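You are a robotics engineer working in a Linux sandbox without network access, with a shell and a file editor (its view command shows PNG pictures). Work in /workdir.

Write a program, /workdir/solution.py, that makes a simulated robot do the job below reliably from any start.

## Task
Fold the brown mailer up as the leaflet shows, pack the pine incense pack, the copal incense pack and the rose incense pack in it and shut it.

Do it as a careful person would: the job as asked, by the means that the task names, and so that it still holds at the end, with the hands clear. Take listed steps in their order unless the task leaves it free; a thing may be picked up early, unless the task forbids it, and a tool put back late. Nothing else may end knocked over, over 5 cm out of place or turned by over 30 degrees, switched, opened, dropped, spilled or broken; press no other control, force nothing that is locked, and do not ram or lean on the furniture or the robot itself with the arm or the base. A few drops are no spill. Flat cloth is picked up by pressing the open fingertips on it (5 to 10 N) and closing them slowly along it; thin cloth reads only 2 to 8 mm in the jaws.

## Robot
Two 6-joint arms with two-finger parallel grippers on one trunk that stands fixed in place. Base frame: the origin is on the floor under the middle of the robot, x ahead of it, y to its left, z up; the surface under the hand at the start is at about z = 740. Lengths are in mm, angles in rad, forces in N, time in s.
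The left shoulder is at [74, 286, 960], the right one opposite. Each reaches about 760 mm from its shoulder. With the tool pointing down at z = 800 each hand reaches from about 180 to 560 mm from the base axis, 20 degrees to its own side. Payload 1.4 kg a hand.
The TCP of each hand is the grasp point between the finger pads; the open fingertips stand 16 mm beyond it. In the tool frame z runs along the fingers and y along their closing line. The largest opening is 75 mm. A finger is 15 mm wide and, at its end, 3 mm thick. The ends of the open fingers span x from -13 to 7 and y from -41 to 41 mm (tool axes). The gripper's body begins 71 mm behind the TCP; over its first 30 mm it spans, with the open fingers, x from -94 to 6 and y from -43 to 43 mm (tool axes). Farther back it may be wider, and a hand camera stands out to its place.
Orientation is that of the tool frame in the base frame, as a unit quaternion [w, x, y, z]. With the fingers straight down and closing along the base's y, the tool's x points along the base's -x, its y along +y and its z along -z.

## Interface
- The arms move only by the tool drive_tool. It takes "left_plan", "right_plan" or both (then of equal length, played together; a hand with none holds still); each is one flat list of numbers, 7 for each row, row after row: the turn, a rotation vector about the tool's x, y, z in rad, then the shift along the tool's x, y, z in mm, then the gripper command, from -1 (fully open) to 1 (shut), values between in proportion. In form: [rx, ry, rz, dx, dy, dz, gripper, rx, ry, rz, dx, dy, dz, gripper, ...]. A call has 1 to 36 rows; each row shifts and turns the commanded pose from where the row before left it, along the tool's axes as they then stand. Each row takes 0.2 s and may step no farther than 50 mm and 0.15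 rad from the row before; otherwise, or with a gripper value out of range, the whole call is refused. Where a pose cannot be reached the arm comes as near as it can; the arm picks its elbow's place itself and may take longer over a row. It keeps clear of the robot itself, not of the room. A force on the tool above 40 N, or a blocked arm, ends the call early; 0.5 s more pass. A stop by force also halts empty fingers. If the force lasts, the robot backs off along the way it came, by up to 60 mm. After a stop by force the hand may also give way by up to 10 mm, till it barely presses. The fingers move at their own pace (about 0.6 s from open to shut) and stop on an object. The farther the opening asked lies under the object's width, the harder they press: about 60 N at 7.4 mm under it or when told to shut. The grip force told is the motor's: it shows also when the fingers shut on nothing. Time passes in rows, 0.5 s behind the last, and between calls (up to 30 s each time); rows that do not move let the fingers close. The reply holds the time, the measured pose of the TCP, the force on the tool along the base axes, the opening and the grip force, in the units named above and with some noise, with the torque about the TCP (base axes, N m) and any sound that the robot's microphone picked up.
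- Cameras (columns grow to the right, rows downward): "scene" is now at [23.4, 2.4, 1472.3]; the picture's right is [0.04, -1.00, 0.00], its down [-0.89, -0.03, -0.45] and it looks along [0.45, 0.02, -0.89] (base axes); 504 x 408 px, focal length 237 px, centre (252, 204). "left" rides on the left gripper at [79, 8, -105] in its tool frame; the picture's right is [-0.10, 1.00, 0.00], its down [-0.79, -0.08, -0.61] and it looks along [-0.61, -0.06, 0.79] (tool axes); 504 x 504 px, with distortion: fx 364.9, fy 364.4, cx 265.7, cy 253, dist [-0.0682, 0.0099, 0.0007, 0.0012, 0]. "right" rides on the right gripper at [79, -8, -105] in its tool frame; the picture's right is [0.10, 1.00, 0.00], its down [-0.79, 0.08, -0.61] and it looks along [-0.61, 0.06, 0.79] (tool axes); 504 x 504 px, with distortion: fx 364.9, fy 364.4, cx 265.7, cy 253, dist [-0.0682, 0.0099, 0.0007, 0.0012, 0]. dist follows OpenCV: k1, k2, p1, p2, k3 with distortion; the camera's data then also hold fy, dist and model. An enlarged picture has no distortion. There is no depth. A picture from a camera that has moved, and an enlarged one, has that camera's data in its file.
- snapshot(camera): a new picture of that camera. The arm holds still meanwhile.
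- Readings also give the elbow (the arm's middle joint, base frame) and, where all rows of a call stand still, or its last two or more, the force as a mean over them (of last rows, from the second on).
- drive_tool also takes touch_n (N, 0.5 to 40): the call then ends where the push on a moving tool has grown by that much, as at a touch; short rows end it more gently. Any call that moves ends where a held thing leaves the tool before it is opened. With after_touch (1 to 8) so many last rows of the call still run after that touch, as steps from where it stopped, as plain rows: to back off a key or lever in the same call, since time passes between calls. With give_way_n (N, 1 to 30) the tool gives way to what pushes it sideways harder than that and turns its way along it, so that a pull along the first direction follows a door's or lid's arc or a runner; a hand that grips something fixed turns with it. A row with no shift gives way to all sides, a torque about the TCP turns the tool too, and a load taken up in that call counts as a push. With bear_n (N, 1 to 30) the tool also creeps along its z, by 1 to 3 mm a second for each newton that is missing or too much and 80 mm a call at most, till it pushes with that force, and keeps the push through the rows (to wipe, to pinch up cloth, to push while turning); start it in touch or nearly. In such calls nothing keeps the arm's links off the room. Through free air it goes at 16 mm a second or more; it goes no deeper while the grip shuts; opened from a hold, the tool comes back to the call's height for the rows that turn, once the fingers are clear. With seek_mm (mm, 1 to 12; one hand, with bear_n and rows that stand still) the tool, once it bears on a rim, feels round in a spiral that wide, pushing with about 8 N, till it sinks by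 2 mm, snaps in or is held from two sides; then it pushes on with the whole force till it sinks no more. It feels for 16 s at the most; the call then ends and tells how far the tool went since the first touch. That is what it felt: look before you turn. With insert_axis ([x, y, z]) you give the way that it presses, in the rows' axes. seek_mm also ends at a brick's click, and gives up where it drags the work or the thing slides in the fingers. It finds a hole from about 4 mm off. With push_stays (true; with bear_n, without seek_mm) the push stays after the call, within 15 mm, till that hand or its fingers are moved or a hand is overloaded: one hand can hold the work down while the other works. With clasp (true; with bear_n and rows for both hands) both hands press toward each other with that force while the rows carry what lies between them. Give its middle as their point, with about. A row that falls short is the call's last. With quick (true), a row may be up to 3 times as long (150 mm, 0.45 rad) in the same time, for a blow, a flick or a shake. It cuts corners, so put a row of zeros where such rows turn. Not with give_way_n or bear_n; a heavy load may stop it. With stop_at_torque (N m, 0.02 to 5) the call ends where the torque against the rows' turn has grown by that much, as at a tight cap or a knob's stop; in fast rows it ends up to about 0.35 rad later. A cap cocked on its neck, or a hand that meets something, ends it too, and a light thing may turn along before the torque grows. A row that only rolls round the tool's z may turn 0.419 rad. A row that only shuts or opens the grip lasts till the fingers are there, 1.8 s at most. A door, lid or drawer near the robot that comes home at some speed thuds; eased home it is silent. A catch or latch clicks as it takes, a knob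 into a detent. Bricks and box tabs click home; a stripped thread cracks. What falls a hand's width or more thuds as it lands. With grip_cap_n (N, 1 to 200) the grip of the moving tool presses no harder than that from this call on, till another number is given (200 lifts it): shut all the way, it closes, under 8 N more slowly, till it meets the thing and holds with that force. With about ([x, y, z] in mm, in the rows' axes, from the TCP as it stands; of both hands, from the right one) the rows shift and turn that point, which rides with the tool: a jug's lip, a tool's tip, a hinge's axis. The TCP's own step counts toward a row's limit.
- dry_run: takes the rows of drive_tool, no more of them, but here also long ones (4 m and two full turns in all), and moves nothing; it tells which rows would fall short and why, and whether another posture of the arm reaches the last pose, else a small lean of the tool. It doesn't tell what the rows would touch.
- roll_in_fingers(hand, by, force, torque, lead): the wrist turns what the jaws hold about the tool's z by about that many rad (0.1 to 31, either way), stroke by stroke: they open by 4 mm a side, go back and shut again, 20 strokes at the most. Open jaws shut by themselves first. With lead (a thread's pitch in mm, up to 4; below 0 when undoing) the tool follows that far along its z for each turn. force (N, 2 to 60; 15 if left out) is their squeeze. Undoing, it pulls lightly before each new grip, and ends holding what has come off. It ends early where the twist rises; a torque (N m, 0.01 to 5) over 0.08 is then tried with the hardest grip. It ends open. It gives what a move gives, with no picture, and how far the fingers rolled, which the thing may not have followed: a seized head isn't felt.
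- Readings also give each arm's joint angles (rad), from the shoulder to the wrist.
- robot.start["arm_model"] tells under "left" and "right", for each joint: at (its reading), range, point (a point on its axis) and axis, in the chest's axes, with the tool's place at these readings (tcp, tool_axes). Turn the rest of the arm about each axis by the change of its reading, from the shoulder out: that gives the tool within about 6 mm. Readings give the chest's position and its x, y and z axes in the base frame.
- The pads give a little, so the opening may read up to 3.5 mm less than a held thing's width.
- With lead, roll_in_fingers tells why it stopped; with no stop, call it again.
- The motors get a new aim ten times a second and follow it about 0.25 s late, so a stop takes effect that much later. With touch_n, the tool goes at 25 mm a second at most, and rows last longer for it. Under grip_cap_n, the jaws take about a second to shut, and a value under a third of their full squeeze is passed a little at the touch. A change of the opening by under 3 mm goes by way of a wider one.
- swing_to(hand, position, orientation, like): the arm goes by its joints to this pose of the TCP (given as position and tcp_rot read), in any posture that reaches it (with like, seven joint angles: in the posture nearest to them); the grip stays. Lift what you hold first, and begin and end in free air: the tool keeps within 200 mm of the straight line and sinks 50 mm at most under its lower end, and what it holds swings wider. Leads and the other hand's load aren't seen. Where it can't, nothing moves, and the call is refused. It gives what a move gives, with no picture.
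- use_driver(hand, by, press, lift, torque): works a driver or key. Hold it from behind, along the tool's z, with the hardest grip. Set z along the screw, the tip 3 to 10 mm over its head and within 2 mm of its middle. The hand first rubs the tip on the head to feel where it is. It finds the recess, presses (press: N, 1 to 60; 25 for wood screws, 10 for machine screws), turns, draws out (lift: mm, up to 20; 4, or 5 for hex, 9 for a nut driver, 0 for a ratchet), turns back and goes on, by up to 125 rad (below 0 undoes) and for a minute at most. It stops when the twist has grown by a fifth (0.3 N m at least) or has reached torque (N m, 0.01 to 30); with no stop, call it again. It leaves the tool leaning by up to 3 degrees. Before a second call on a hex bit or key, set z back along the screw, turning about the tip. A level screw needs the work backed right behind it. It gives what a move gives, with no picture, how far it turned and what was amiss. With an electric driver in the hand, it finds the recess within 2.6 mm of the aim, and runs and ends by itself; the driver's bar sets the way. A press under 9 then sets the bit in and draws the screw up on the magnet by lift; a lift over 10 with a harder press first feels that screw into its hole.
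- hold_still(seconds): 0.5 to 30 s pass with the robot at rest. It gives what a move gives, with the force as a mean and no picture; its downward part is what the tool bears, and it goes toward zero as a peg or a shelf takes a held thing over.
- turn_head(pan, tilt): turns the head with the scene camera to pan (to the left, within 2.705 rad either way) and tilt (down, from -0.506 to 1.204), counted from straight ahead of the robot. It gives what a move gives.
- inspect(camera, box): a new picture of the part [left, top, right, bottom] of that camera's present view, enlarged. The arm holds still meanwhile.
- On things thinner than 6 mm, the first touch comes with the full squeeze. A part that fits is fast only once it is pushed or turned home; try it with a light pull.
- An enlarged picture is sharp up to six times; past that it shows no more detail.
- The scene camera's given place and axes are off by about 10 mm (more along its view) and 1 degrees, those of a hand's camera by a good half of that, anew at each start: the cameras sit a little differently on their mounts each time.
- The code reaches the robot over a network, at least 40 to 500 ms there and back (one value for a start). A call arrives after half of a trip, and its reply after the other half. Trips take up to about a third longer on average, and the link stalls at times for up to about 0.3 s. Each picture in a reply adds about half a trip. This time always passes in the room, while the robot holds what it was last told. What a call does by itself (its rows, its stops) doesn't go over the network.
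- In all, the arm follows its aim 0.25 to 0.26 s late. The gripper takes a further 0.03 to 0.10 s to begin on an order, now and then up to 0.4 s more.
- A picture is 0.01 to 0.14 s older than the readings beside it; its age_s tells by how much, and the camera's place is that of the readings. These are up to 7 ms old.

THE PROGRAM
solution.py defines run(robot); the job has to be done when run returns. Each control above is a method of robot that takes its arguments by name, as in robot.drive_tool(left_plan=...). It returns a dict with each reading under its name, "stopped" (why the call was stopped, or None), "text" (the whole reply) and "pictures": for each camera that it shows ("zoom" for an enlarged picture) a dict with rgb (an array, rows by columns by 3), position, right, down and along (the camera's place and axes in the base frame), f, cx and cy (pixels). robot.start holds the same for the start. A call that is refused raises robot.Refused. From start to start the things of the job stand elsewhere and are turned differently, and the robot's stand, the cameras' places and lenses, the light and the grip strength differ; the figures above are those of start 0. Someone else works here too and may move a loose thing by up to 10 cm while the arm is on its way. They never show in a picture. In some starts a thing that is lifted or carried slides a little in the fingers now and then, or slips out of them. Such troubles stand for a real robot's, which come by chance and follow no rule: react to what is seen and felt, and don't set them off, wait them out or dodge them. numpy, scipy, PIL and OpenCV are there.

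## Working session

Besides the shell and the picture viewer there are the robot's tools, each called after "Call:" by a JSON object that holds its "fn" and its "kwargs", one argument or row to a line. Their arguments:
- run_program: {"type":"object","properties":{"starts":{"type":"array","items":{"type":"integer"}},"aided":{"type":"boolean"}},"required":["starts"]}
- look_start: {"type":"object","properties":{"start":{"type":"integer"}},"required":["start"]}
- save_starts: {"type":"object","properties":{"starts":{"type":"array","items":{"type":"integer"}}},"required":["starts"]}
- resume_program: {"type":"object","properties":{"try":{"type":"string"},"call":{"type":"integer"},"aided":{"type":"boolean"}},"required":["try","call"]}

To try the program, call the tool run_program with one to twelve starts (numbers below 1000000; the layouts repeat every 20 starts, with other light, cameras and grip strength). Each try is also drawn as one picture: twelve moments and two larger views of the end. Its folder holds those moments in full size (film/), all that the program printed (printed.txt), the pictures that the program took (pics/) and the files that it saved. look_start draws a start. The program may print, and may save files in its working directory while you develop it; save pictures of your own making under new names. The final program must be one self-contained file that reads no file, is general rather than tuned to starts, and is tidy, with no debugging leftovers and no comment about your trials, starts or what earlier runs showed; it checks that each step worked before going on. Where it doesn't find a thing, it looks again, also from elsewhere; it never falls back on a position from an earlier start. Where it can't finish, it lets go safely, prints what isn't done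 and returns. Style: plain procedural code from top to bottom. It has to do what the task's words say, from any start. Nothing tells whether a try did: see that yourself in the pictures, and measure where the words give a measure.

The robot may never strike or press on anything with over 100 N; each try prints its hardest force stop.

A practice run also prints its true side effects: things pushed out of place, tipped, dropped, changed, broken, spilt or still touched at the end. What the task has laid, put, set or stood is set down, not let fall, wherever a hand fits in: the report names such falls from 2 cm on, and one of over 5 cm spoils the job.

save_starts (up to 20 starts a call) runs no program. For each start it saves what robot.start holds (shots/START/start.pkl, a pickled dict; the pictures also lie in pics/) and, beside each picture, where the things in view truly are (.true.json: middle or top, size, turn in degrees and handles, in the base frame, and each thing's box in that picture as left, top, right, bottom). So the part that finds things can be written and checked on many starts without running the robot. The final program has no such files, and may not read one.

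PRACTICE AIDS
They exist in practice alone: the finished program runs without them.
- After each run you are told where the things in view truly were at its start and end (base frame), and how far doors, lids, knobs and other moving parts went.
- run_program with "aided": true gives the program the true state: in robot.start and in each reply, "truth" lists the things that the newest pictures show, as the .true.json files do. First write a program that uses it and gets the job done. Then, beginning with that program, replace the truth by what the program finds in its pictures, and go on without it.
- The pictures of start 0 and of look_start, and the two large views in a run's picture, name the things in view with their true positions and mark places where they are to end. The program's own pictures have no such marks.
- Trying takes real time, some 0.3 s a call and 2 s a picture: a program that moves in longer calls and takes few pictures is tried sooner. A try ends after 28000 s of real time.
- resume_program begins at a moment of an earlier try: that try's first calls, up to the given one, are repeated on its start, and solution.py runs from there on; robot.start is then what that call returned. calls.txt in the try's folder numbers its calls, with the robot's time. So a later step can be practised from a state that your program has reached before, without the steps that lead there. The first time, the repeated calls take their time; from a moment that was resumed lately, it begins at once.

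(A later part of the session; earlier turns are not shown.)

```bash
cd /workdir && cat src/a_math.py src/c_arm.py
```

```text
"""Fold a roll-end mailer with two arms, pack three incense packs in it and shut it."""
import re

import cv2
import numpy as np
from scipy.ndimage import map_coordinates
from scipy.optimize import least_squares
from scipy.spatial.transform import Rotation

# ---------------------------------------------------------------- geometry (mm, degrees)

TABLE = 740.0
SIDE = {"left": 1, "right": -1}
OTHER = {"left": "right", "right": "left"}
DOWN = np.diag([-1.0, 1.0, -1.0])
TIP = np.array([0.0, 0.0, 16.0])


def vec(*x):
    return np.array(x, float)


def unit(v):
    v = np.asarray(v, float)
    return v / np.linalg.norm(v, axis=-1, keepdims=True)


def rot(w):
    return cv2.Rodrigues(np.asarray(w, float))[0]


def rotvec(R):
    return Rotation.from_matrix(R).as_rotvec()


def turn(axis, degrees):
    return rot(unit(axis) * np.radians(degrees))


def rx(degrees):
    return turn((1, 0, 0), degrees)


def ry(degrees):
    return turn((0, 1, 0), degrees)


def rz(degrees):
    return turn((0, 0, 1), degrees)


def cos(degrees):
    return np.cos(np.radians(degrees))


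def sin(degrees):
    return np.sin(np.radians(degrees))


def frame(z, x):
    """Tool axes with the fingers along z and the camera side towards x."""
    z = unit(z)
    x = unit(np.asarray(x, float) - z * (z @ x))
    return np.c_[x, np.cross(z, x), z]


# ---------------------------------------------------------------- arm kinematics

JOINT_POINT = np.array([[0, 0, 0], [20, 0, 0], [20, 0, 264], [-40, 0, 509], [-79.5, 0, 583], [-40, 0, 583]])
JOINT_AXIS = np.array([[0, 0, 1], [0, 1, 0], [0, 1, 0], [0, 1, 0], [1, 0, 0], [0, 0, 1]], float)
JOINT_LOW = vec(-2.58, -1.535, 0.035, -1.535, -1.535, -2.059)
JOINT_HIGH = vec(2.58, 2.059, 3.054, 1.535, 1.535, 2.059)
LINK_MASS = ((1, (20, 0, 132), 1.5), (2, (-35, 0, 385), 1.0), (3, (-60, 0, 560), 0.5),
             (4, (-45, 0, 590), 0.4), (5, (-40, 0, 660), 0.7))
WRIST_TO_TCP = vec(44, 0, 166.25)


def shoulder(hand):
    return vec(60, 300 * SIDE[hand], 960)


def joints_for(hand, p, R):
    """Joint angles (zero: arm straight up) for a TCP pose; beyond reach, the stretched arm."""
    w = p - R @ WRIST_TO_TCP - shoulder(hand)
    swing = np.arctan2(w[1], w[0])
    local = rot((0, 0, -swing)) @ R
    yaw = -np.arcsin(np.clip(local[1, 2], -1, 1))
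    pitch = (np.arctan2(local[0, 2], local[2, 2]) + 0.5) % (2 * np.pi) - 0.5
    rest = (rot((0, pitch, 0)) @ rot((yaw, 0, 0))).T @ local
    x = np.hypot(w[0], w[1]) - 20 - 74 * np.sin(pitch)
    z = w[2] - 74 * np.cos(pitch)
    upper, fore = 264, np.hypot(60, 245)
    bend = np.arccos(np.clip((x * x + z * z - upper ** 2 - fore ** 2) / (2 * upper * fore), -1, 1))
    lift = np.arctan2(x, z) - np.arctan2(fore * np.sin(bend), upper + fore * np.cos(bend))
    elbow = bend + np.arctan2(60, 245)
    return vec(swing, lift, elbow, pitch - lift - elbow, yaw, np.arctan2(rest[1, 0], rest[0, 0]))


def reach_margin(hand, p, R):
    """How far (rad) the nearest joint is from its end; the stretched elbow counts as an end."""
    q = joints_for(hand, p, R)
    return min((q - JOINT_LOW).min(), (JOINT_HIGH - q).min(), q[2] - 0.45)


# Balls (centre in tool axes from the fingertips, radius) that stand for the hand behind its fingers.
HAND_BALLS = np.array([(x, y, -102, 17) for x in (-8, -80) for y in (-30, 30)]
                      + [(85, 0, -129, 22), (-44, 0, -150, 32), (-44, 0, -185, 45)], float)


def room_margin(tip, R):
    """How far the hand is from the table and from the robot's own plate, which overhangs the table."""
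    x, _, z = (tip + HAND_BALLS[:, :3] @ R.T).T
    return (np.minimum(np.maximum(x - 162, z - 852), z - TABLE) - HAND_BALLS[:, 3]).min()


def links_at(hand, q):
    R, t, links = np.eye(3), shoulder(hand), []
    for point, axis, angle in zip(JOINT_POINT, JOINT_AXIS, q):
        step = rot(axis * angle)
        t = t + R @ (point - step @ point)
        R = R @ step
        links.append((R, t))
    return links


def tool_at(hand, q):
    R, t = links_at(hand, q)[-1]
    return t + R @ (JOINT_POINT[5] + WRIST_TO_TCP), R


def weight_torques(hand, q):
    links = links_at(hand, q)
    points = np.array([t + R @ p for (R, t), p in zip(links, JOINT_POINT)])
    axes = np.array([R @ a for (R, _), a in zip(links, JOINT_AXIS)])
    torque = np.zeros(6)
    for k, centre, mass in LINK_MASS:
        arm = links[k][1] + links[k][0] @ centre - points[:k + 1]
        torque[:k + 1] += 9.81e-3 * mass * (arm[:, 0] * axes[:k + 1, 1] - arm[:, 1] * axes[:k + 1, 0])
    return torque


# ---------------------------------------------------------------- where the arms truly are
# An arm's calibration: joint offsets [0:6], sag of joints 2 to 5 [6:10], turn [10:13] and shift [13:16]
# of its foot, turn [16:19] and shift [19:22] of its camera on the mount.

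CALIBRATION_SPREAD = np.r_[[0.05] * 6, 0.003, 0.004, 0.015, 0.015, 0.01, 0.01, 0.03, 20, 20, 5, [0.012] * 3, [6] * 3]
FINGER_CORNER = vec(6.0, 1.5, 15.5)


def camera_mount(hand):
    s = SIDE[hand]
    along = unit((-0.609, -0.0595 * s, 0.791))
    right = unit(np.cross((0, 0, -1), along) * (1, 1, 0))
    return vec(79, 8 * s, -105), np.c_[right, np.cross(along, right), along]


def joint_errors(hand, cal, q):
    return cal[:6] + np.r_[0, cal[6:10] * weight_torques(hand, q)[1:5], 0]


def true_pose(hand, cal, p, R):
    """The TCP's true pose for a pose as the motors read it."""
    q = joints_for(hand, p, R)
    p, R = tool_at(hand, q + joint_errors(hand, cal, q))
    foot = rot(cal[10:13])
    return foot @ (p - shoulder(hand)) + shoulder(hand) + cal[13:16], foot @ R


def motor_pose(hand, cal, p, R):
    """The pose to command so that the TCP truly is at p, R."""
    foot = rot(cal[10:13])
    q = joints_for(hand, foot.T @ (p - shoulder(hand) - cal[13:16]) + shoulder(hand), foot.T @ R)
    return tool_at(hand, q - joint_errors(hand, cal, q - joint_errors(hand, cal, q)))


def true_mount(hand, cal):
    place, axes = camera_mount(hand)
    return place + cal[19:22], rot(cal[16:19]) @ axes


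def true_view(hand, cal, view):
    """A hand camera's view with the camera where it truly is."""
    place, axes = camera_mount(hand)
    R = view["R"] @ axes.T
    R = rot(rotvec(R))
    p, R = true_pose(hand, cal, view["p"] - R @ place, R)
    place, axes = true_mount(hand, cal)
    return dict(view, p=p + R @ place, R=R @ axes)


def fingertip_pixels(views):
    """The two open fingertips, from pictures that show them before changing backgrounds."""
    bright = np.percentile([v["rgb"][..., 0] for v in views], 85, axis=0).astype(np.float32)
    fine = cv2.resize(bright, None, fx=4, fy=4, interpolation=cv2.INTER_CUBIC)
    level = (np.percentile(bright[120:260, 150:380], 70) + np.median(bright[330:400, 110:140])) / 2
    _, labels = cv2.connectedComponents((fine < level).astype(np.uint8))
    dark = (fine < level) & (labels == np.bincount(labels[1800:][labels[1800:] > 0]).argmax())
    tips = []
    for left, right in ((90, 265), (275, 470)):
        rows, columns = np.nonzero(dark[:, 4 * left:4 * right])
        top = rows.min()
        tips.append(((columns[(rows >= top + 6) & (rows <= top + 12)].mean() + 0.5) / 4 + left - 0.5, top / 4 - 0.5))
    return np.array(tips)


def sighting(view, box, edges, x):
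    """A camera pose measured on the blank, with the weights that its accuracy deserves."""
    seen = shifted(view, x)
    steps = np.diag([1e-4] * 3 + [0.03] * 3)
    base = edge_misses(seen, box, edges)
    slope = np.array([(edge_misses(shifted(seen, s), box, edges) - base) / s.max() for s in steps]).T
    spread = np.linalg.inv(slope.T @ slope / 0.6 ** 2) + np.diag([0.002] * 3 + [0.6] * 3) ** 2
    return seen["p"], seen["R"], np.linalg.cholesky(np.linalg.inv(spread)).T


def fit_arm(hand, cal, sightings, tips=None):
    """Calibration that explains the sightings [(view as read, place, axes, weights)] and the fingertips."""
    corners = np.array([FINGER_CORNER * (1, s, 1) + (0, 37.5 * s, 0) for s in (-1, 1)])

    def misses(cal):
        out = [cal / CALIBRATION_SPREAD]
        for view, p, R, weights in sightings:
            model = true_view(hand, cal, view)
            out.append(weights @ np.r_[rotvec(model["R"] @ R.T), model["p"] - p])
        if tips is not None:
            p, R = true_mount(hand, cal)
            out.append((project(dict(sightings[0][0], p=p, R=R), corners) - tips).ravel() / 0.4)
        return np.concatenate(out)

    fit = least_squares(misses, cal, x_scale=CALIBRATION_SPREAD, loss="soft_l1", f_scale=2.5, max_nfev=15)
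    return fit.x, fit.fun[22:]


# ---------------------------------------------------------------- moving
# A goal for a hand is (fingertip point, tool axes, opening, force that the tips exert), truly, in the room.

ROW_TIME = 0.2
JOINT_STIFFNESS = vec(80, 80, 80, 13, 13, 13)
NO_FORCE = np.zeros(3)


class Failed(Exception):
    """A step that could not be done."""


def new_rig(robot):
    rig = {"robot": robot, "read": robot.start, "head": view_of(robot.start["pictures"]["scene"]),
           "scene": np.zeros(6), "cal": {h: np.zeros(22) for h in SIDE}, "goal": {}, "aim": {}, "trim": {},
           "folds": dict(FLAT), "clicks": 0}
    for hand in SIDE:
        restart_from_here(rig, hand, 75.0)
    return rig


def read_pose(rig, hand):
    w, x, y, z = rig["read"][hand + "_tcp_rot"]
    return np.array(rig["read"][hand + "_position"], float), Rotation.from_quat((x, y, z, w)).as_matrix()


def tip_pose(rig, hand):
    """Where the fingertips are now."""
    p, R = true_pose(hand, rig["cal"][hand], *read_pose(rig, hand))
    return p + R @ TIP, R


def restart_from_here(rig, hand, gap):
    rig["aim"][hand], rig["trim"][hand] = read_pose(rig, hand), np.zeros(3)
    rig["goal"][hand] = (*tip_pose(rig, hand), gap, NO_FORCE)


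def command_for(rig, hand, goal):
    """The pose to command for a goal: the soft joints are led ahead by what the force bends them."""
    tip, R, _, force = goal
    p, R = motor_pose(hand, rig["cal"][hand], tip - R @ TIP, R)
    if not force.any():
        return p, R
    q = joints_for(hand, p, R)
    torque = [np.cross(p + R @ TIP - t - L @ point, force) @ L @ axis / 1000
              for (L, t), point, axis in zip(links_at(hand, q), JOINT_POINT, JOINT_AXIS)]
    return tool_at(hand, q + torque / JOINT_STIFFNESS)


def between(a, b, share):
    return (a[0] + (b[0] - a[0]) * share, a[1] @ rot(rotvec(a[1].T @ b[1]) * share),
            a[2] + (b[2] - a[2]) * share, a[3] + (b[3] - a[3]) * share)


def rows_needed(a, b, speed):
    way = np.linalg.norm(b[0] - a[0]) + 3 * np.linalg.norm(b[3] - a[3])
    return max(1, int(np.ceil(max(way / min(speed * ROW_TIME, 42),
                                  np.linalg.norm(rotvec(a[1].T @ b[1])) / min(speed / 700, 0.135),
                                  abs(b[2] - a[2]) / min(speed * ROW_TIME * 2, 25)) - 1e-6)))


def within_reach(hand, p, R):
    """A pose that the joints allow: the fingertips stay where they are asked, the hand leans if it must."""
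    q, low, high = joints_for(hand, p, R), np.maximum(JOINT_LOW, (-9, -9, 0.3, -9, -9, -9)) + 0.02, JOINT_HIGH - 0.02
    if ((q >= low) & (q <= high)).all():
        return p, R

    def misses(q):
        at, axes = tool_at(hand, q)
        return np.r_[at + axes @ TIP - p - R @ TIP, 25 * rotvec(axes @ R.T)]

    return tool_at(hand, least_squares(misses, np.clip(q, low + 1e-3, high - 1e-3), bounds=(low, high), max_nfev=20).x)


def aim_for(rig, hand, goal):
    p, R = command_for(rig, hand, goal)
    return *within_reach(hand, p + rig["trim"][hand], R), goal[2], NO_FORCE


def reachable(hand, goal, margin=0.1):
    return reach_margin(hand, goal[0] - goal[1] @ TIP, goal[1]) > margin and room_margin(*goal[:2]) > 16


def plan_for(rig, hand, steps):
    rows = []
    for goal, (p, R, gap, _) in steps:
        p0, R0 = rig["aim"][hand]
        rows += [*rotvec(R0.T @ R), *R0.T @ (p - p0), np.clip(1 - gap / 37.5, -1, 1)]
        rig["aim"][hand], rig["goal"][hand] = (p, R), goal
    return [float(x) for x in rows]


def steps_for(rig, speed, paths):
    """Each hand's path cut into rows: the goal and the pose to command for it."""
    steps = {hand: [(rig["goal"][hand], (*rig["aim"][hand], rig["goal"][hand][2], NO_FORCE))] for hand in paths}
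    for k in range(max(len(path) for path in paths.values())):
        legs = {hand: (steps[hand][-1][0], path[min(k, len(path) - 1)]) for hand, path in paths.items()}
        count = max(rows_needed(a, b, speed) for a, b in legs.values())
        for i in range(count):
            goals = {hand: between(a, b, (i + 1) / count) for hand, (a, b) in legs.items()}
            aims = {hand: (steps[hand][-1][1], aim_for(rig, hand, goal)) for hand, goal in goals.items()}
            parts = int(max(max(np.linalg.norm(b[0] - a[0]) / 49, np.linalg.norm(rotvec(a[1].T @ b[1])) / 0.148)
                            for a, b in aims.values())) + 1
            for hand, (a, b) in aims.items():
                steps[hand] += [(goals[hand], between(a, b, (j + 1) / parts)) for j in range(parts)]
    return {hand: rows[1:] for hand, rows in steps.items()}


def drive(rig, speed=120.0, pause=0, cap=None, **paths):
    """Lead one or both hands through lists of goals, in step, at no more than speed (mm/s)."""
    steps = {hand: rows + rows[-1:] * pause for hand, rows in steps_for(rig, speed, paths).items()}
    count = min(len(rows) for rows in steps.values())
    for first in range(0, count, 36):
        plans = {hand + "_plan": plan_for(rig, hand, rows[first:first + 36]) for hand, rows in steps.items()}
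        rig["read"] = rig["robot"].drive_tool(**plans, **({"grip_cap_n": cap} if cap else {}))
        rig["clicks"] += "heard: click" in rig["read"]["text"]
        stop = rig["read"]["stopped"] or ""
        if stop or "out of reach" in rig["read"]["text"]:
            row = re.search(r"row (\d+)", stop)
            done = min(first + int(row.group(1)) if row else count, count) - 1
            for hand in paths:
                restart_from_here(rig, hand, steps[hand][done][0][2])
            if "left the tool" not in stop:
                return False
            return drive(rig, speed, **{hand: [goal for goal, _ in rows[min(done + 1, count - 1):]] for hand, rows in steps.items()})
    return True


def grip(rig, hand, gap, cap=200):
    """Move the fingers alone, pressing no harder than cap (N); gives the opening."""
    tip, R, _, force = rig["goal"][hand]
    rig["goal"][hand] = tip, R, gap, force
    drive(rig, cap=cap, **{hand: [rig["goal"][hand]]})
    return rig["read"][hand + "_opening"]


def travel(rig, speed=220.0, pause=0, **goals):
    """A long way through free air: the tips go straight, the wrists turn as their joints allow."""
    paths = {}
    for hand, goal in goals.items():
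        a, b = (joints_for(hand, g[0] - g[1] @ TIP, g[1]) for g in (rig["goal"][hand], goal))
        steps = [between(rig["goal"][hand], goal, share) + (share,) for share in (1 / 3, 2 / 3)]
        paths[hand] = [(p, tool_at(hand, a + (b - a) * share)[1], gap, NO_FORCE) for p, _, gap, _, share in steps] + [goal]
        rig["trim"][hand] = np.zeros(3)
    return drive(rig, speed, pause, **paths)


def settle(rig, *hands):
    """In free air: take up most of what the soft joints leave between goal and reading."""
    for hand in hands:
        rig["trim"][hand] = rig["trim"][hand] + 0.6 * np.clip(rig["goal"][hand][0] - tip_pose(rig, hand)[0], -12, 12)
    drive(rig, **{hand: [rig["goal"][hand]] for hand in hands})


def look(rig, hand):
    return true_view(hand, rig["cal"][hand], view_of(rig["robot"].snapshot(camera=hand)["pictures"][hand]))


def look_down(rig, centre, half_width):
    """An enlarged view from the head of the place around a point."""
    whole = shifted(rig["head"], rig["scene"])
    x, y = project(whole, np.asarray(centre, float))
    w = half_width * whole["f"][0] / ((centre - whole["p"]) @ whole["R"][:, 2])
    w = min(w, 250)
    x, y = np.clip(x, w, 504 - w), np.clip(y, 0.81 * w, 408 - 0.81 * w)
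    reply = rig["robot"].inspect(camera="scene", box=[int(x - w), int(y - 0.81 * w), int(x + w), int(y + 0.81 * w)])
    return shifted(view_of(reply["pictures"]["zoom"]), rig["scene"])


def park_pose(hand):
    return vec(290, 430 * SIDE[hand], 960), rz(-30 * SIDE[hand]) @ DOWN, 75.0, NO_FORCE
```

```bash
cd /workdir && cat src/f_fold.py
```

```text
# ---------------------------------------------------------------- folding: shared means
# Places and directions are written for the left side and mirrored for the right.

CREASE_STIFFNESS = 0.064
PINCH_PRESS = 24.0
HOLD_PRESS = 24.0


def mirrored(side, point):
    return vec(*point) * (1, SIDE[side], 1)


def mirrored_axes(side, R):
    return frame(mirrored(side, R[:, 2]), mirrored(side, R[:, 0]))


def leaning(side, lean, towards, camera):
    """Tool axes of a hand that leans from upright towards a compass direction (0: the lid, 90: its own side),
    with the camera towards another."""
    return frame(-mirrored(side, (sin(lean) * cos(towards), sin(lean) * sin(towards), cos(lean))),
                 mirrored(side, (cos(camera), sin(camera), 0)))


def box_goal(rig, tip, R, gap=0.0, force=NO_FORCE):
    spin = rz(rig["box"][2])
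    return in_room(rig["box"], tip), spin @ R, gap, spin @ force


def tip_in_box(rig, hand):
    return in_box(rig["box"], tip_pose(rig, hand)[0])


def set_after(angle):
    """The angle to which a crease springs back from a fold."""
    return float(np.clip(0.66 * angle - 12, 0, 71))


def crease_moment(name, rest, angle):
    """What it takes (N mm) to hold a crease that rests at one angle at another."""
    _, crease, outward, outline = PANELS[name]
    ends = [p @ vec(outward[1], outward[0]) for p in np.array(outline) if abs((p - crease) @ outward) < 0.1]
    return CREASE_STIFFNESS * np.ptp(ends) * max(angle - max(rest, set_after(angle)), 0)


def above(goal, height):
    """The same pose without force, drawn back along the fingers until it is this high over the table."""
    tip, R, gap, _ = goal
    return tip - R[:, 2] * (TABLE + height - tip[2]) / -R[2, 2], R, gap, NO_FORCE


def lifted(goal, height):
    return vec(*goal[0][:2], TABLE + height), goal[1], goal[2], NO_FORCE


def hold_down(rig, hand, point, R, press=HOLD_PRESS, hover=14):
    """Pin the mailer to the table with shut fingertips."""
    goal = box_goal(rig, (*point, CARD + 3), R)
    travel(rig, **{hand: lifted(goal, min(110, rig["goal"][hand][0][2] - TABLE))})
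    drive(rig, **{hand: [lifted(goal, hover)]})
    settle(rig, hand)
    rig["hold"] = hand, goal, press
    drive(rig, 70, **{hand: [goal, holding(rig, NO_FORCE)]})


def holding(rig, push):
    """The holding hand's goal while the other hand pushes the mailer with this force."""
    _, (tip, R, gap, _), press = rig["hold"]
    return tip, R, gap, vec(-0.7 * push[0], -0.7 * push[1], -press)


def drive_held(rig, speed, hand, path, **options):
    return drive(rig, speed, **options, **{hand: path, rig["hold"][0]: [holding(rig, goal[3]) for goal in path]})


def let_go(rig, height=110, gap=0.0):
    hand, goal, _ = rig.pop("hold")
    free = goal[0], goal[1], gap, NO_FORCE
    drive(rig, 150, **{hand: [goal, free, lifted(free, max(20, goal[0][2] - TABLE)), lifted(free, height)]})


def stand_aside(rig):
    """Both hands go out of the head camera's way, turning only once they are past the lid."""
    near = {hand: 170 - s * in_box(rig["box"], rig["goal"][hand][0])[1] for hand, s in SIDE.items()}
    if max(near.values()) > 40 and rig["folds"]["back"] > 70:
        drive(rig, 220, **{hand: [moved(rig, hand, rig["goal"][hand], (0, max(way, 0), 0))] for hand, way in near.items()})
    travel(rig, **{hand: (vec(330, rig["box"][1] / 2 + 340 * s, 900), rx(-20 * s) @ DOWN, rig["goal"][hand][2], NO_FORCE)
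                   for hand, s in SIDE.items()})


def slide(rig, target, notch, within):
    """Two fingertips on the table, one in a notch on either side, take the blank along to a place (x, y, turn)."""
    for _ in range(4):
        start = rig["box"]
        if (abs(target - start) < within).all():
            return
        ends = {hand: [in_room(box, mirrored(hand, (*notch, 0))) for box in (start, target)] for hand in SIDE}

        def tips(hand, share, lean, press=0, play=0):
            box = start + (target - start) * share
            ahead = np.clip((ends[hand][1] - ends[hand][0]) @ rz(target[2]) / 5, -1, 1) * play
            return box_goal({"box": box}, mirrored(hand, (*notch, 0)) + ahead, ry(8 * (notch[0] < 0)) @ leaning(hand, lean, 90, 90),
                            0.0, vec(0, 0, -press))

        leans = {hand: next((lean for lean in range(5, 30, 3) if all(reachable(hand, tips(hand, share, lean)) for share in (0, 1))), 30)
                 for hand in SIDE}

        def both(*args):
            return {hand: tips(hand, args[0], lean, *args[1:]) for hand, lean in leans.items()}

        travel(rig, **{hand: lifted(goal, 80) for hand, goal in both(0).items()})
        drive(rig, 160, **{hand: [lifted(goal, 12)] for hand, goal in both(0).items()})
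        settle(rig, *SIDE)
        drive(rig, 60, **{hand: [goal] for hand, goal in both(0, 4).items()})
        drive(rig, 60, **{hand: [both(share, 4, 7)[hand] for share in (0.2, 0.4, 0.6, 0.8, 1)] for hand in SIDE})
        for hand in SIDE:
            rig["trim"][hand] += (rig["goal"][hand][0] - tip_pose(rig, hand)[0]) * (0.8, 0.8, 0)
        drive(rig, 60, pause=1, **{hand: [rig["goal"][hand]] for hand in SIDE})
        DEBUG("   slide", start, target, [tip_pose(rig, hand)[0] - rig["goal"][hand][0] for hand in SIDE], live(rig))
        for hand in SIDE:
            rig["trim"][hand][:2] = 0
        drive(rig, 140, **{hand: [goal, lifted(goal, 20), lifted(goal, 80)] for hand, goal in both(1, 0, 3).items()})
        rig["box"] = np.array(target, float)
        stand_aside(rig)
        locate(rig)
    raise Failed("the blank could not be moved into reach")


def pinch_up(rig, side, edge, outward, camera, span, roll, squeeze):
    """Raise a flat flap: one fingertip pins its crease, the other pinches its edge, a span away, and the hand rolls.

    Gives the angle at which the flap then rests, or None if it has slipped."""
    out, wide = vec(*outward, 0), span + 6.0

    def rolled(angle, gap, press, rise=0):
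        spin = turn(np.cross(out, (0, 0, 1)), angle)
        inner = vec(*edge, CARD + rise) - out * (span + 2.5 if angle < 0 else span - 1)
        return box_goal(rig, mirrored(side, inner + spin @ out * (gap or span - 3) / 2),
                        mirrored_axes(side, spin @ frame((0, 0, -1), (*camera, 0))), gap, vec(0, 0, -press))

    over = rolled(-2.5, wide, 0)
    travel(rig, **{side: above(over, 60)})
    drive(rig, **{side: [above(over, 9)]})
    settle(rig, side)
    drive(rig, 70, **{side: [over, rolled(-2.5, wide, PINCH_PRESS)]})
    angles, gaps = np.linspace(4, roll, 7), [grip(rig, side, 0.0, squeeze)]
    for part in (angles[:3], angles[3:]):
        drive(rig, 55, **{side: [rolled(a, 0.0, PINCH_PRESS) for a in part]})
        gaps.append(rig["read"][side + "_opening"])
        if gaps[-1] < span - 10:
            break
    DEBUG("   pinch gaps", gaps, live(rig))
    rest = set_after(part[-1])
    drive(rig, 140, **{side: [rolled((part[-1] + rest) / 2, 0.0, PINCH_PRESS), rolled(rest, 0.0, 10)]})
    grip(rig, side, wide)
    last = rolled(rest, wide, 0, 2)
    drive(rig, 140, **{side: [last, above(last, 100)]})
    return rest if gaps[-1] >= span - 10 else None


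def push_goal(rig, folds, name, spot, R, moment, lever, riding=(0, 0), clear=0.0):
    """Where shut fingertips push a panel at a flat spot, and with what force.

    While the panel lies flatter than riding[1] degrees its edge, at spot, rides on the fingers riding[0] behind their tips."""
    outward, normal = panel_directions(folds, name)
    back, face = panel_directions(dict(folds, **{name: max(folds[name], riding[1])}), name)
    stand_off = CARD / 2 + clear + 6.3 * abs(face @ R[:, 0]) + 2.7 * abs(face @ R[:, 1])
    tip = on_panel(folds, name, (*spot, CARD / 2)) - riding[0] * back - stand_off * face
    return box_goal(rig, tip, R, 0.0, 0.7 * moment / lever * normal)


def push_fold(rig, hand, name, goal_at, target):
    """Push a panel round to the target angle and ease it back; goal_at gives the hand's goal for an angle and a moment."""
    rest = rig["folds"][name]
    path = [goal_at(a, crease_moment(name, rest, a)) for a in np.linspace(rest, target, int((target - rest) / 12) + 2)]
    drive_held(rig, 90, hand, path)
    goal, normal = path[-1], unit(path[-1][0] - goal_at(target - 2, crease_moment(name, rest, target))[0])
    for _ in range(3):
        short = (goal[0] - tip_pose(rig, hand)[0]) @ normal
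        DEBUG("   push", name, "short %.1f" % short, "miss", in_box(rig["box"], goal[0]) - tip_in_box(rig, hand), rig["read"][hand + "_force"], goal[3])
        if short < 3:
            break
        goal = (*goal[:3], goal[3] + normal * min(0.3 * short, 3))
        drive_held(rig, 90, hand, [goal])
    PEEK(rig, hand)
    rest = max(rest, set_after(target))
    angles = np.linspace(target, rest - 7, int((target - rest) / 15) + 2)[1:]
    drive_held(rig, 160, hand, [goal_at(a, 0.6 * crease_moment(name, rest, a)) for a in angles])
    rig["folds"][name] = rest


def moved(rig, side, goal, step):
    """A goal without force, shifted by a step in the mailer's axes."""
    return goal[0] + rz(rig["box"][2]) @ mirrored(side, step), goal[1], goal[2], NO_FORCE


# ---------------------------------------------------------------- folding the tray

def lift(rig, side, name, *pinch):
    for _ in range(3):
        rest = pinch_up(rig, side, *pinch)
        if rest:
            rig["folds"][name] = rest
            return
        if "hold" not in rig:
            stand_aside(rig)
            locate(rig)
    raise Failed("the %s wall could not be raised" % name)


def lift_strip(rig, side):
    lift(rig, side, side + " inner", (-26, 260), (0, 1), (-1, 0), 69, 48, 10)


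def lift_front(rig, side):
    lift(rig, side, "front", (-118.5, 60), (-1, 0), (0, 1), 69, 40, 14)


def lid_corner_goal(rig, side, angle, moment):
    """Shut fingertips under the lid's far corner, where there is most room, as it carries the back wall along."""
    folds = dict(rig["folds"], back=angle, lid=moment * 0.4 / 13)
    return push_goal(rig, folds, "lid", (211, 84 * SIDE[side]), leaning(side, np.interp(angle, (6, 28), (58, 76)), 80, 165),
                     moment, 160, clear=np.interp(angle, (25, 80), (7, 2)))


def reach_under_lid(rig, side, angle):
    start = lid_corner_goal(rig, side, angle, 0)
    outside = moved(rig, side, start, (4, 42, 2))
    travel(rig, **{side: lifted(outside, max(110, outside[0][2] - TABLE))})
    drive(rig, 160, **{side: [moved(rig, side, outside, (0, 0, 10))]})
    settle(rig, side)
    drive(rig, 100, **{side: [outside, start]})


def push_lid_up(rig, side, target):
    push_fold(rig, side, "back", lambda angle, moment: lid_corner_goal(rig, side, angle, moment), target)
    drive(rig, 200, **{side: [moved(rig, side, rig["goal"][side], (20, 110, 0))]})


def lift_back(rig, side):
    """Pressing the raised front wall flat tips the blank, so that the other hand gets under the lid."""
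    other = OTHER[side]
    hold_down(rig, other, (-90, -30 * SIDE[side]), leaning(other, 24, 110, 120), 8, 28)
    reach_under_lid(rig, side, 6); PEEK(rig, side)
    let_go(rig, 40)
    hold_down(rig, other, (2, 0), leaning(other, 29, 157, 100), 21, 20)
    rig["folds"]["back"] = 6.0
    push_lid_up(rig, side, 102)


def push_front(rig, side, target):
    """One push on the front wall from outside, as deep under its edge as the fingers get."""
    depth = min(71 * sin(rig["folds"]["front"]) - 3, 23)

    def goal_at(angle, moment):
        R = mirrored_axes(side, rx(-22) @ ry(-14) @ rz(-90) @ DOWN)
        return push_goal(rig, dict(rig["folds"], front=angle), "front", (-118.5, 60 * SIDE[side]), R, moment,
                         71 - depth * (angle > 64), (depth, 64))

    outside = moved(rig, side, goal_at(rig["folds"]["front"], 0), (-8 - 0.45 * depth, 0, 0))
    travel(rig, **{side: lifted(outside, 100)})
    drive(rig, 140, **{side: [moved(rig, side, outside, (0, 0, 14))]})
    settle(rig, side)
    drive(rig, 80, **{side: [outside]})
    push_fold(rig, side, "front", goal_at, target)
    outside = moved(rig, side, rig["goal"][side], (-10, 0, 0))
    drive(rig, 200, **{side: [outside, lifted(outside, 100)]})


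def push_ear(rig, side, wall, target):
    """Turn an ear in, from under its edge."""
    name, end = "%s %s ear" % (side, wall), {"front": -1, "back": 1}[wall]
    R = leaning(side, 46, 109, 160) if wall == "back" else leaning(side, 38, 82, 186)

    def goal_at(angle, moment):
        return push_goal(rig, dict(rig["folds"], **{name: angle}), name, (end * 89, 153 * SIDE[side]), R, moment,
                         43 - 16 * (angle > 50), (16, 50))

    start = goal_at(rig["folds"][name], 0)
    outside = moved(rig, side, start, (0, 26, 0))
    travel(rig, **{side: lifted(outside, 110)})
    drive(rig, 160, **{side: [outside]})
    settle(rig, side)
    drive(rig, 90, **{side: [start]})
    push_fold(rig, side, name, goal_at, target)
    outside = moved(rig, side, rig["goal"][side], (0, 22, 5))
    drive(rig, 200, **{side: [outside, above(outside, 110)]})


# The roll of a side wall: the folds of outer wall, top and inner wall; how far from its crease one fingertip touches
# the inner wall; the hand's lean and opening; the force that it exerts (inwards, upwards).
ROLL = np.array([
    (0, 0, 8, 51, 36, 0, 0, 0), (12, 4, 22, 48, 40, 0, 0.3, 0.6), (30, 8, 36, 48, 47, 20, 0.8, 0.7),
    (46, 9, 40, 52, 53, 75, 1.2, 0.3), (62, 10, 45, 55, 55, 75, 1.5, -0.5), (74, 14, 56, 56, 48, 75, 1.2, -1.5),
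    (80, 20, 72, 56, 33, 68, 1.3, -2.8), (83, 26, 86, 55, 26, 59, 1.3, -3.2), (85, 32, 100, 53, 15, 46, 1, -3),
    (88, 42, 113, 50, 3, 28, 0, -1), (90, 70, 107, 48, 0, 12, 0, 0)])


def roll_goal(rig, side, outer, top, inner, reach, lean, gap, inwards, upwards):
    folds = dict(rig["folds"], **{side + " outer": outer, side + " top": top, side + " inner": inner})
    R = rx(-lean * SIDE[side]) @ DOWN
    touch = on_panel(folds, side + " inner", (-31, (191.1 + reach) * SIDE[side], -2.5 * (outer + top + inner < 140)))
    return box_goal(rig, touch + R[:, 1] * SIDE[side] * gap / 2, R, gap, mirrored(side, (0, -inwards, upwards))), folds


def roll_side(rig, side):
    """Raise the outer wall and roll the inner one over the ears until its tab clicks into the floor."""
    path = [roll_goal(rig, side, *row)[0] for row in ROLL]
    outside = moved(rig, side, lifted(path[0], 7), (0, 28, 0))
    travel(rig, **{side: lifted(outside, 70)})
    drive(rig, 140, **{side: [lifted(outside, 14)]})
    settle(rig, side)
    drive(rig, 70, **{side: [outside, path[0]]})
    drive_held(rig, 70, side, path[1:])
    DEBUG("   roll miss", in_box(rig["box"], path[-1][0]) - tip_in_box(rig, side), live(rig))

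    def seated(height, gap, press, tilt=14):
        return box_goal(rig, mirrored(side, (-32, 110, height)), ry(tilt) @ DOWN, gap, vec(0, 0, -press))

    clicks = rig["clicks"]
    drive_held(rig, 70, side, [seated(26, 8.8, 0), seated(7, 8.8, 10)])
    for press in (20, 26, 31):
        drive_held(rig, 60, side, [seated(7, 8.8, press)], pause=1)
        DEBUG("   press", press, tip_in_box(rig, side), rig["read"][side + "_force"], live(rig))
        if rig["clicks"] > clicks:
            break
    rig["folds"].update({"%s %s" % (side, name): 90.0 for name in ("outer", "top", "inner", "front ear", "back ear")})
    drive_held(rig, 120, side, [seated(12, 8.8, 0), seated(16, 26, 0), seated(40, 26, 0, 0), seated(110, 26, 0, -10)])


def front_grip(rig, inner=-47.5, gap=0.0, force=NO_FORCE):
    """Upright jaws astride the front wall, the inner fingertip on the floor."""
    return box_goal(rig, (inner - gap / 2, 20, CARD + 2), frame((0, 0, -1), (0, 1, 0)), gap, vec(*force))


def keep_front(rig, hand):
    """The hand has the front wall in its jaws: it tells where the mailer is and holds it from now on."""
    drive(rig, 100, pause=1, **{hand: [front_grip(rig, force=(0, 0, -14))]})
    tip, R = tip_pose(rig, hand)
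    spin = np.degrees(rotvec(R @ rig["goal"][hand][1].T)[2])
    rig["box"] = vec(*(tip + rz(spin) @ (in_room(rig["box"], (0, 0, 0)) - rig["goal"][hand][0]))[:2], rig["box"][2] + spin)
    DEBUG("   box", rig["box"], rig["read"][hand + "_opening"], live(rig))
    rig["hold"] = hand, front_grip(rig), 20


def square_front(rig):
    """Shut the jaws on the leaning front wall, so that its ears snap under the side walls' tops."""
    over = front_grip(rig, -36, 72.0)
    travel(rig, left=lifted(over, 100))
    settle(rig, "left")
    drive(rig, 110, left=[over, front_grip(rig, -36, 72.0, (0, 0, -8))])
    drive(rig, 35, cap=200, left=[front_grip(rig, -42, 40.0, (-1, 0, -12)), front_grip(rig, -45, 22.0, (-2, 0, -18))])
    for twist, press in ((5, 25), (8, 29), (11, 32), (13, 32)):
        drive(rig, 45, pause=2, left=[front_grip(rig, force=(-twist, 0, -press))])
        tilt = np.degrees(np.arcsin((tip_pose(rig, "left")[1][:, 2] @ rz(rig["box"][2]))[0]))
        DEBUG("   square", twist, "tilt %.1f" % tilt, tip_in_box(rig, "left"), rig["read"]["left_opening"], live(rig))
        if tilt < 3 and rig["read"]["left_opening"] < 5:
            break
    rig["folds"]["front"] = 90.0
    keep_front(rig, "left")


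def take_front(rig, hand):
    over = front_grip(rig, -33.5, 28.0 + 90 * cos(rig["folds"]["front"]))
    travel(rig, **{hand: lifted(over, 100)})
    settle(rig, hand)
    drive(rig, 130, **{hand: [lifted(over, 12)]})
    grip(rig, hand, 0.0)
    keep_front(rig, hand)


def carry(rig, target):
    """Carry the tray by its front wall to a place (x, y, turn)."""
    hand, start = rig["hold"][0], rig["box"]
    way = [lifted(front_grip({"box": start + (target - start) * share}), CARD + 9) for share in np.linspace(0, 1, 7)]
    drive(rig, 110, **{hand: way})
    settle(rig, hand)
    rig["box"] = np.array(target, float)
    keep_front(rig, hand)


def over_lid(rig, u, gap):
    """The left hand above the upright lid of the mailer that is turned to the left."""
    return in_room(rig["box"], (u, 10, 252)), ry(-24) @ DOWN, gap, NO_FORCE


def square_back(rig):
    """With the lid to the left, push the back wall upright until its ears snap under the side walls' tops."""
    def pusher(u, force=0):
        return box_goal(rig, (u, -5, 63), leaning("left", 82, 0, 90), 0.0, vec(-force, 0, 0))

    start = 62 + 63 / np.tan(np.radians(rig["folds"]["back"] - 6))
    behind = max(start + 70, 80 + 228 * cos(rig["folds"]["back"] - 6))
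    drive(rig, 220, left=[over_lid(rig, behind, 0.0)])
    travel(rig, left=lifted(pusher(behind), 130))
    drive(rig, 160, left=[lifted(pusher(behind - 20), 70), pusher(start + 10)])
    settle(rig, "left")
    drive(rig, 70, left=[pusher(start), pusher(68, 4)], right=[front_grip(rig, force=(0, 0, -28))])
    for force in (13, 18, 22, 26, 30):
        drive(rig, 70, pause=1, left=[pusher(54, force)], right=[front_grip(rig, force=(0.2 * force, 0, -28))])
        width = (tip_in_box(rig, "left") - tip_in_box(rig, "right"))[0]
        DEBUG("   square", force, "width %.1f" % width, tip_in_box(rig, "left"), tip_in_box(rig, "right"), live(rig))
        if width < 96:
            break
    rig["folds"]["back"] = 90.0
    drive(rig, 160, left=[pusher(56), pusher(90), lifted(pusher(130), 130)], right=[front_grip(rig, force=(0, 0, -14))])
```

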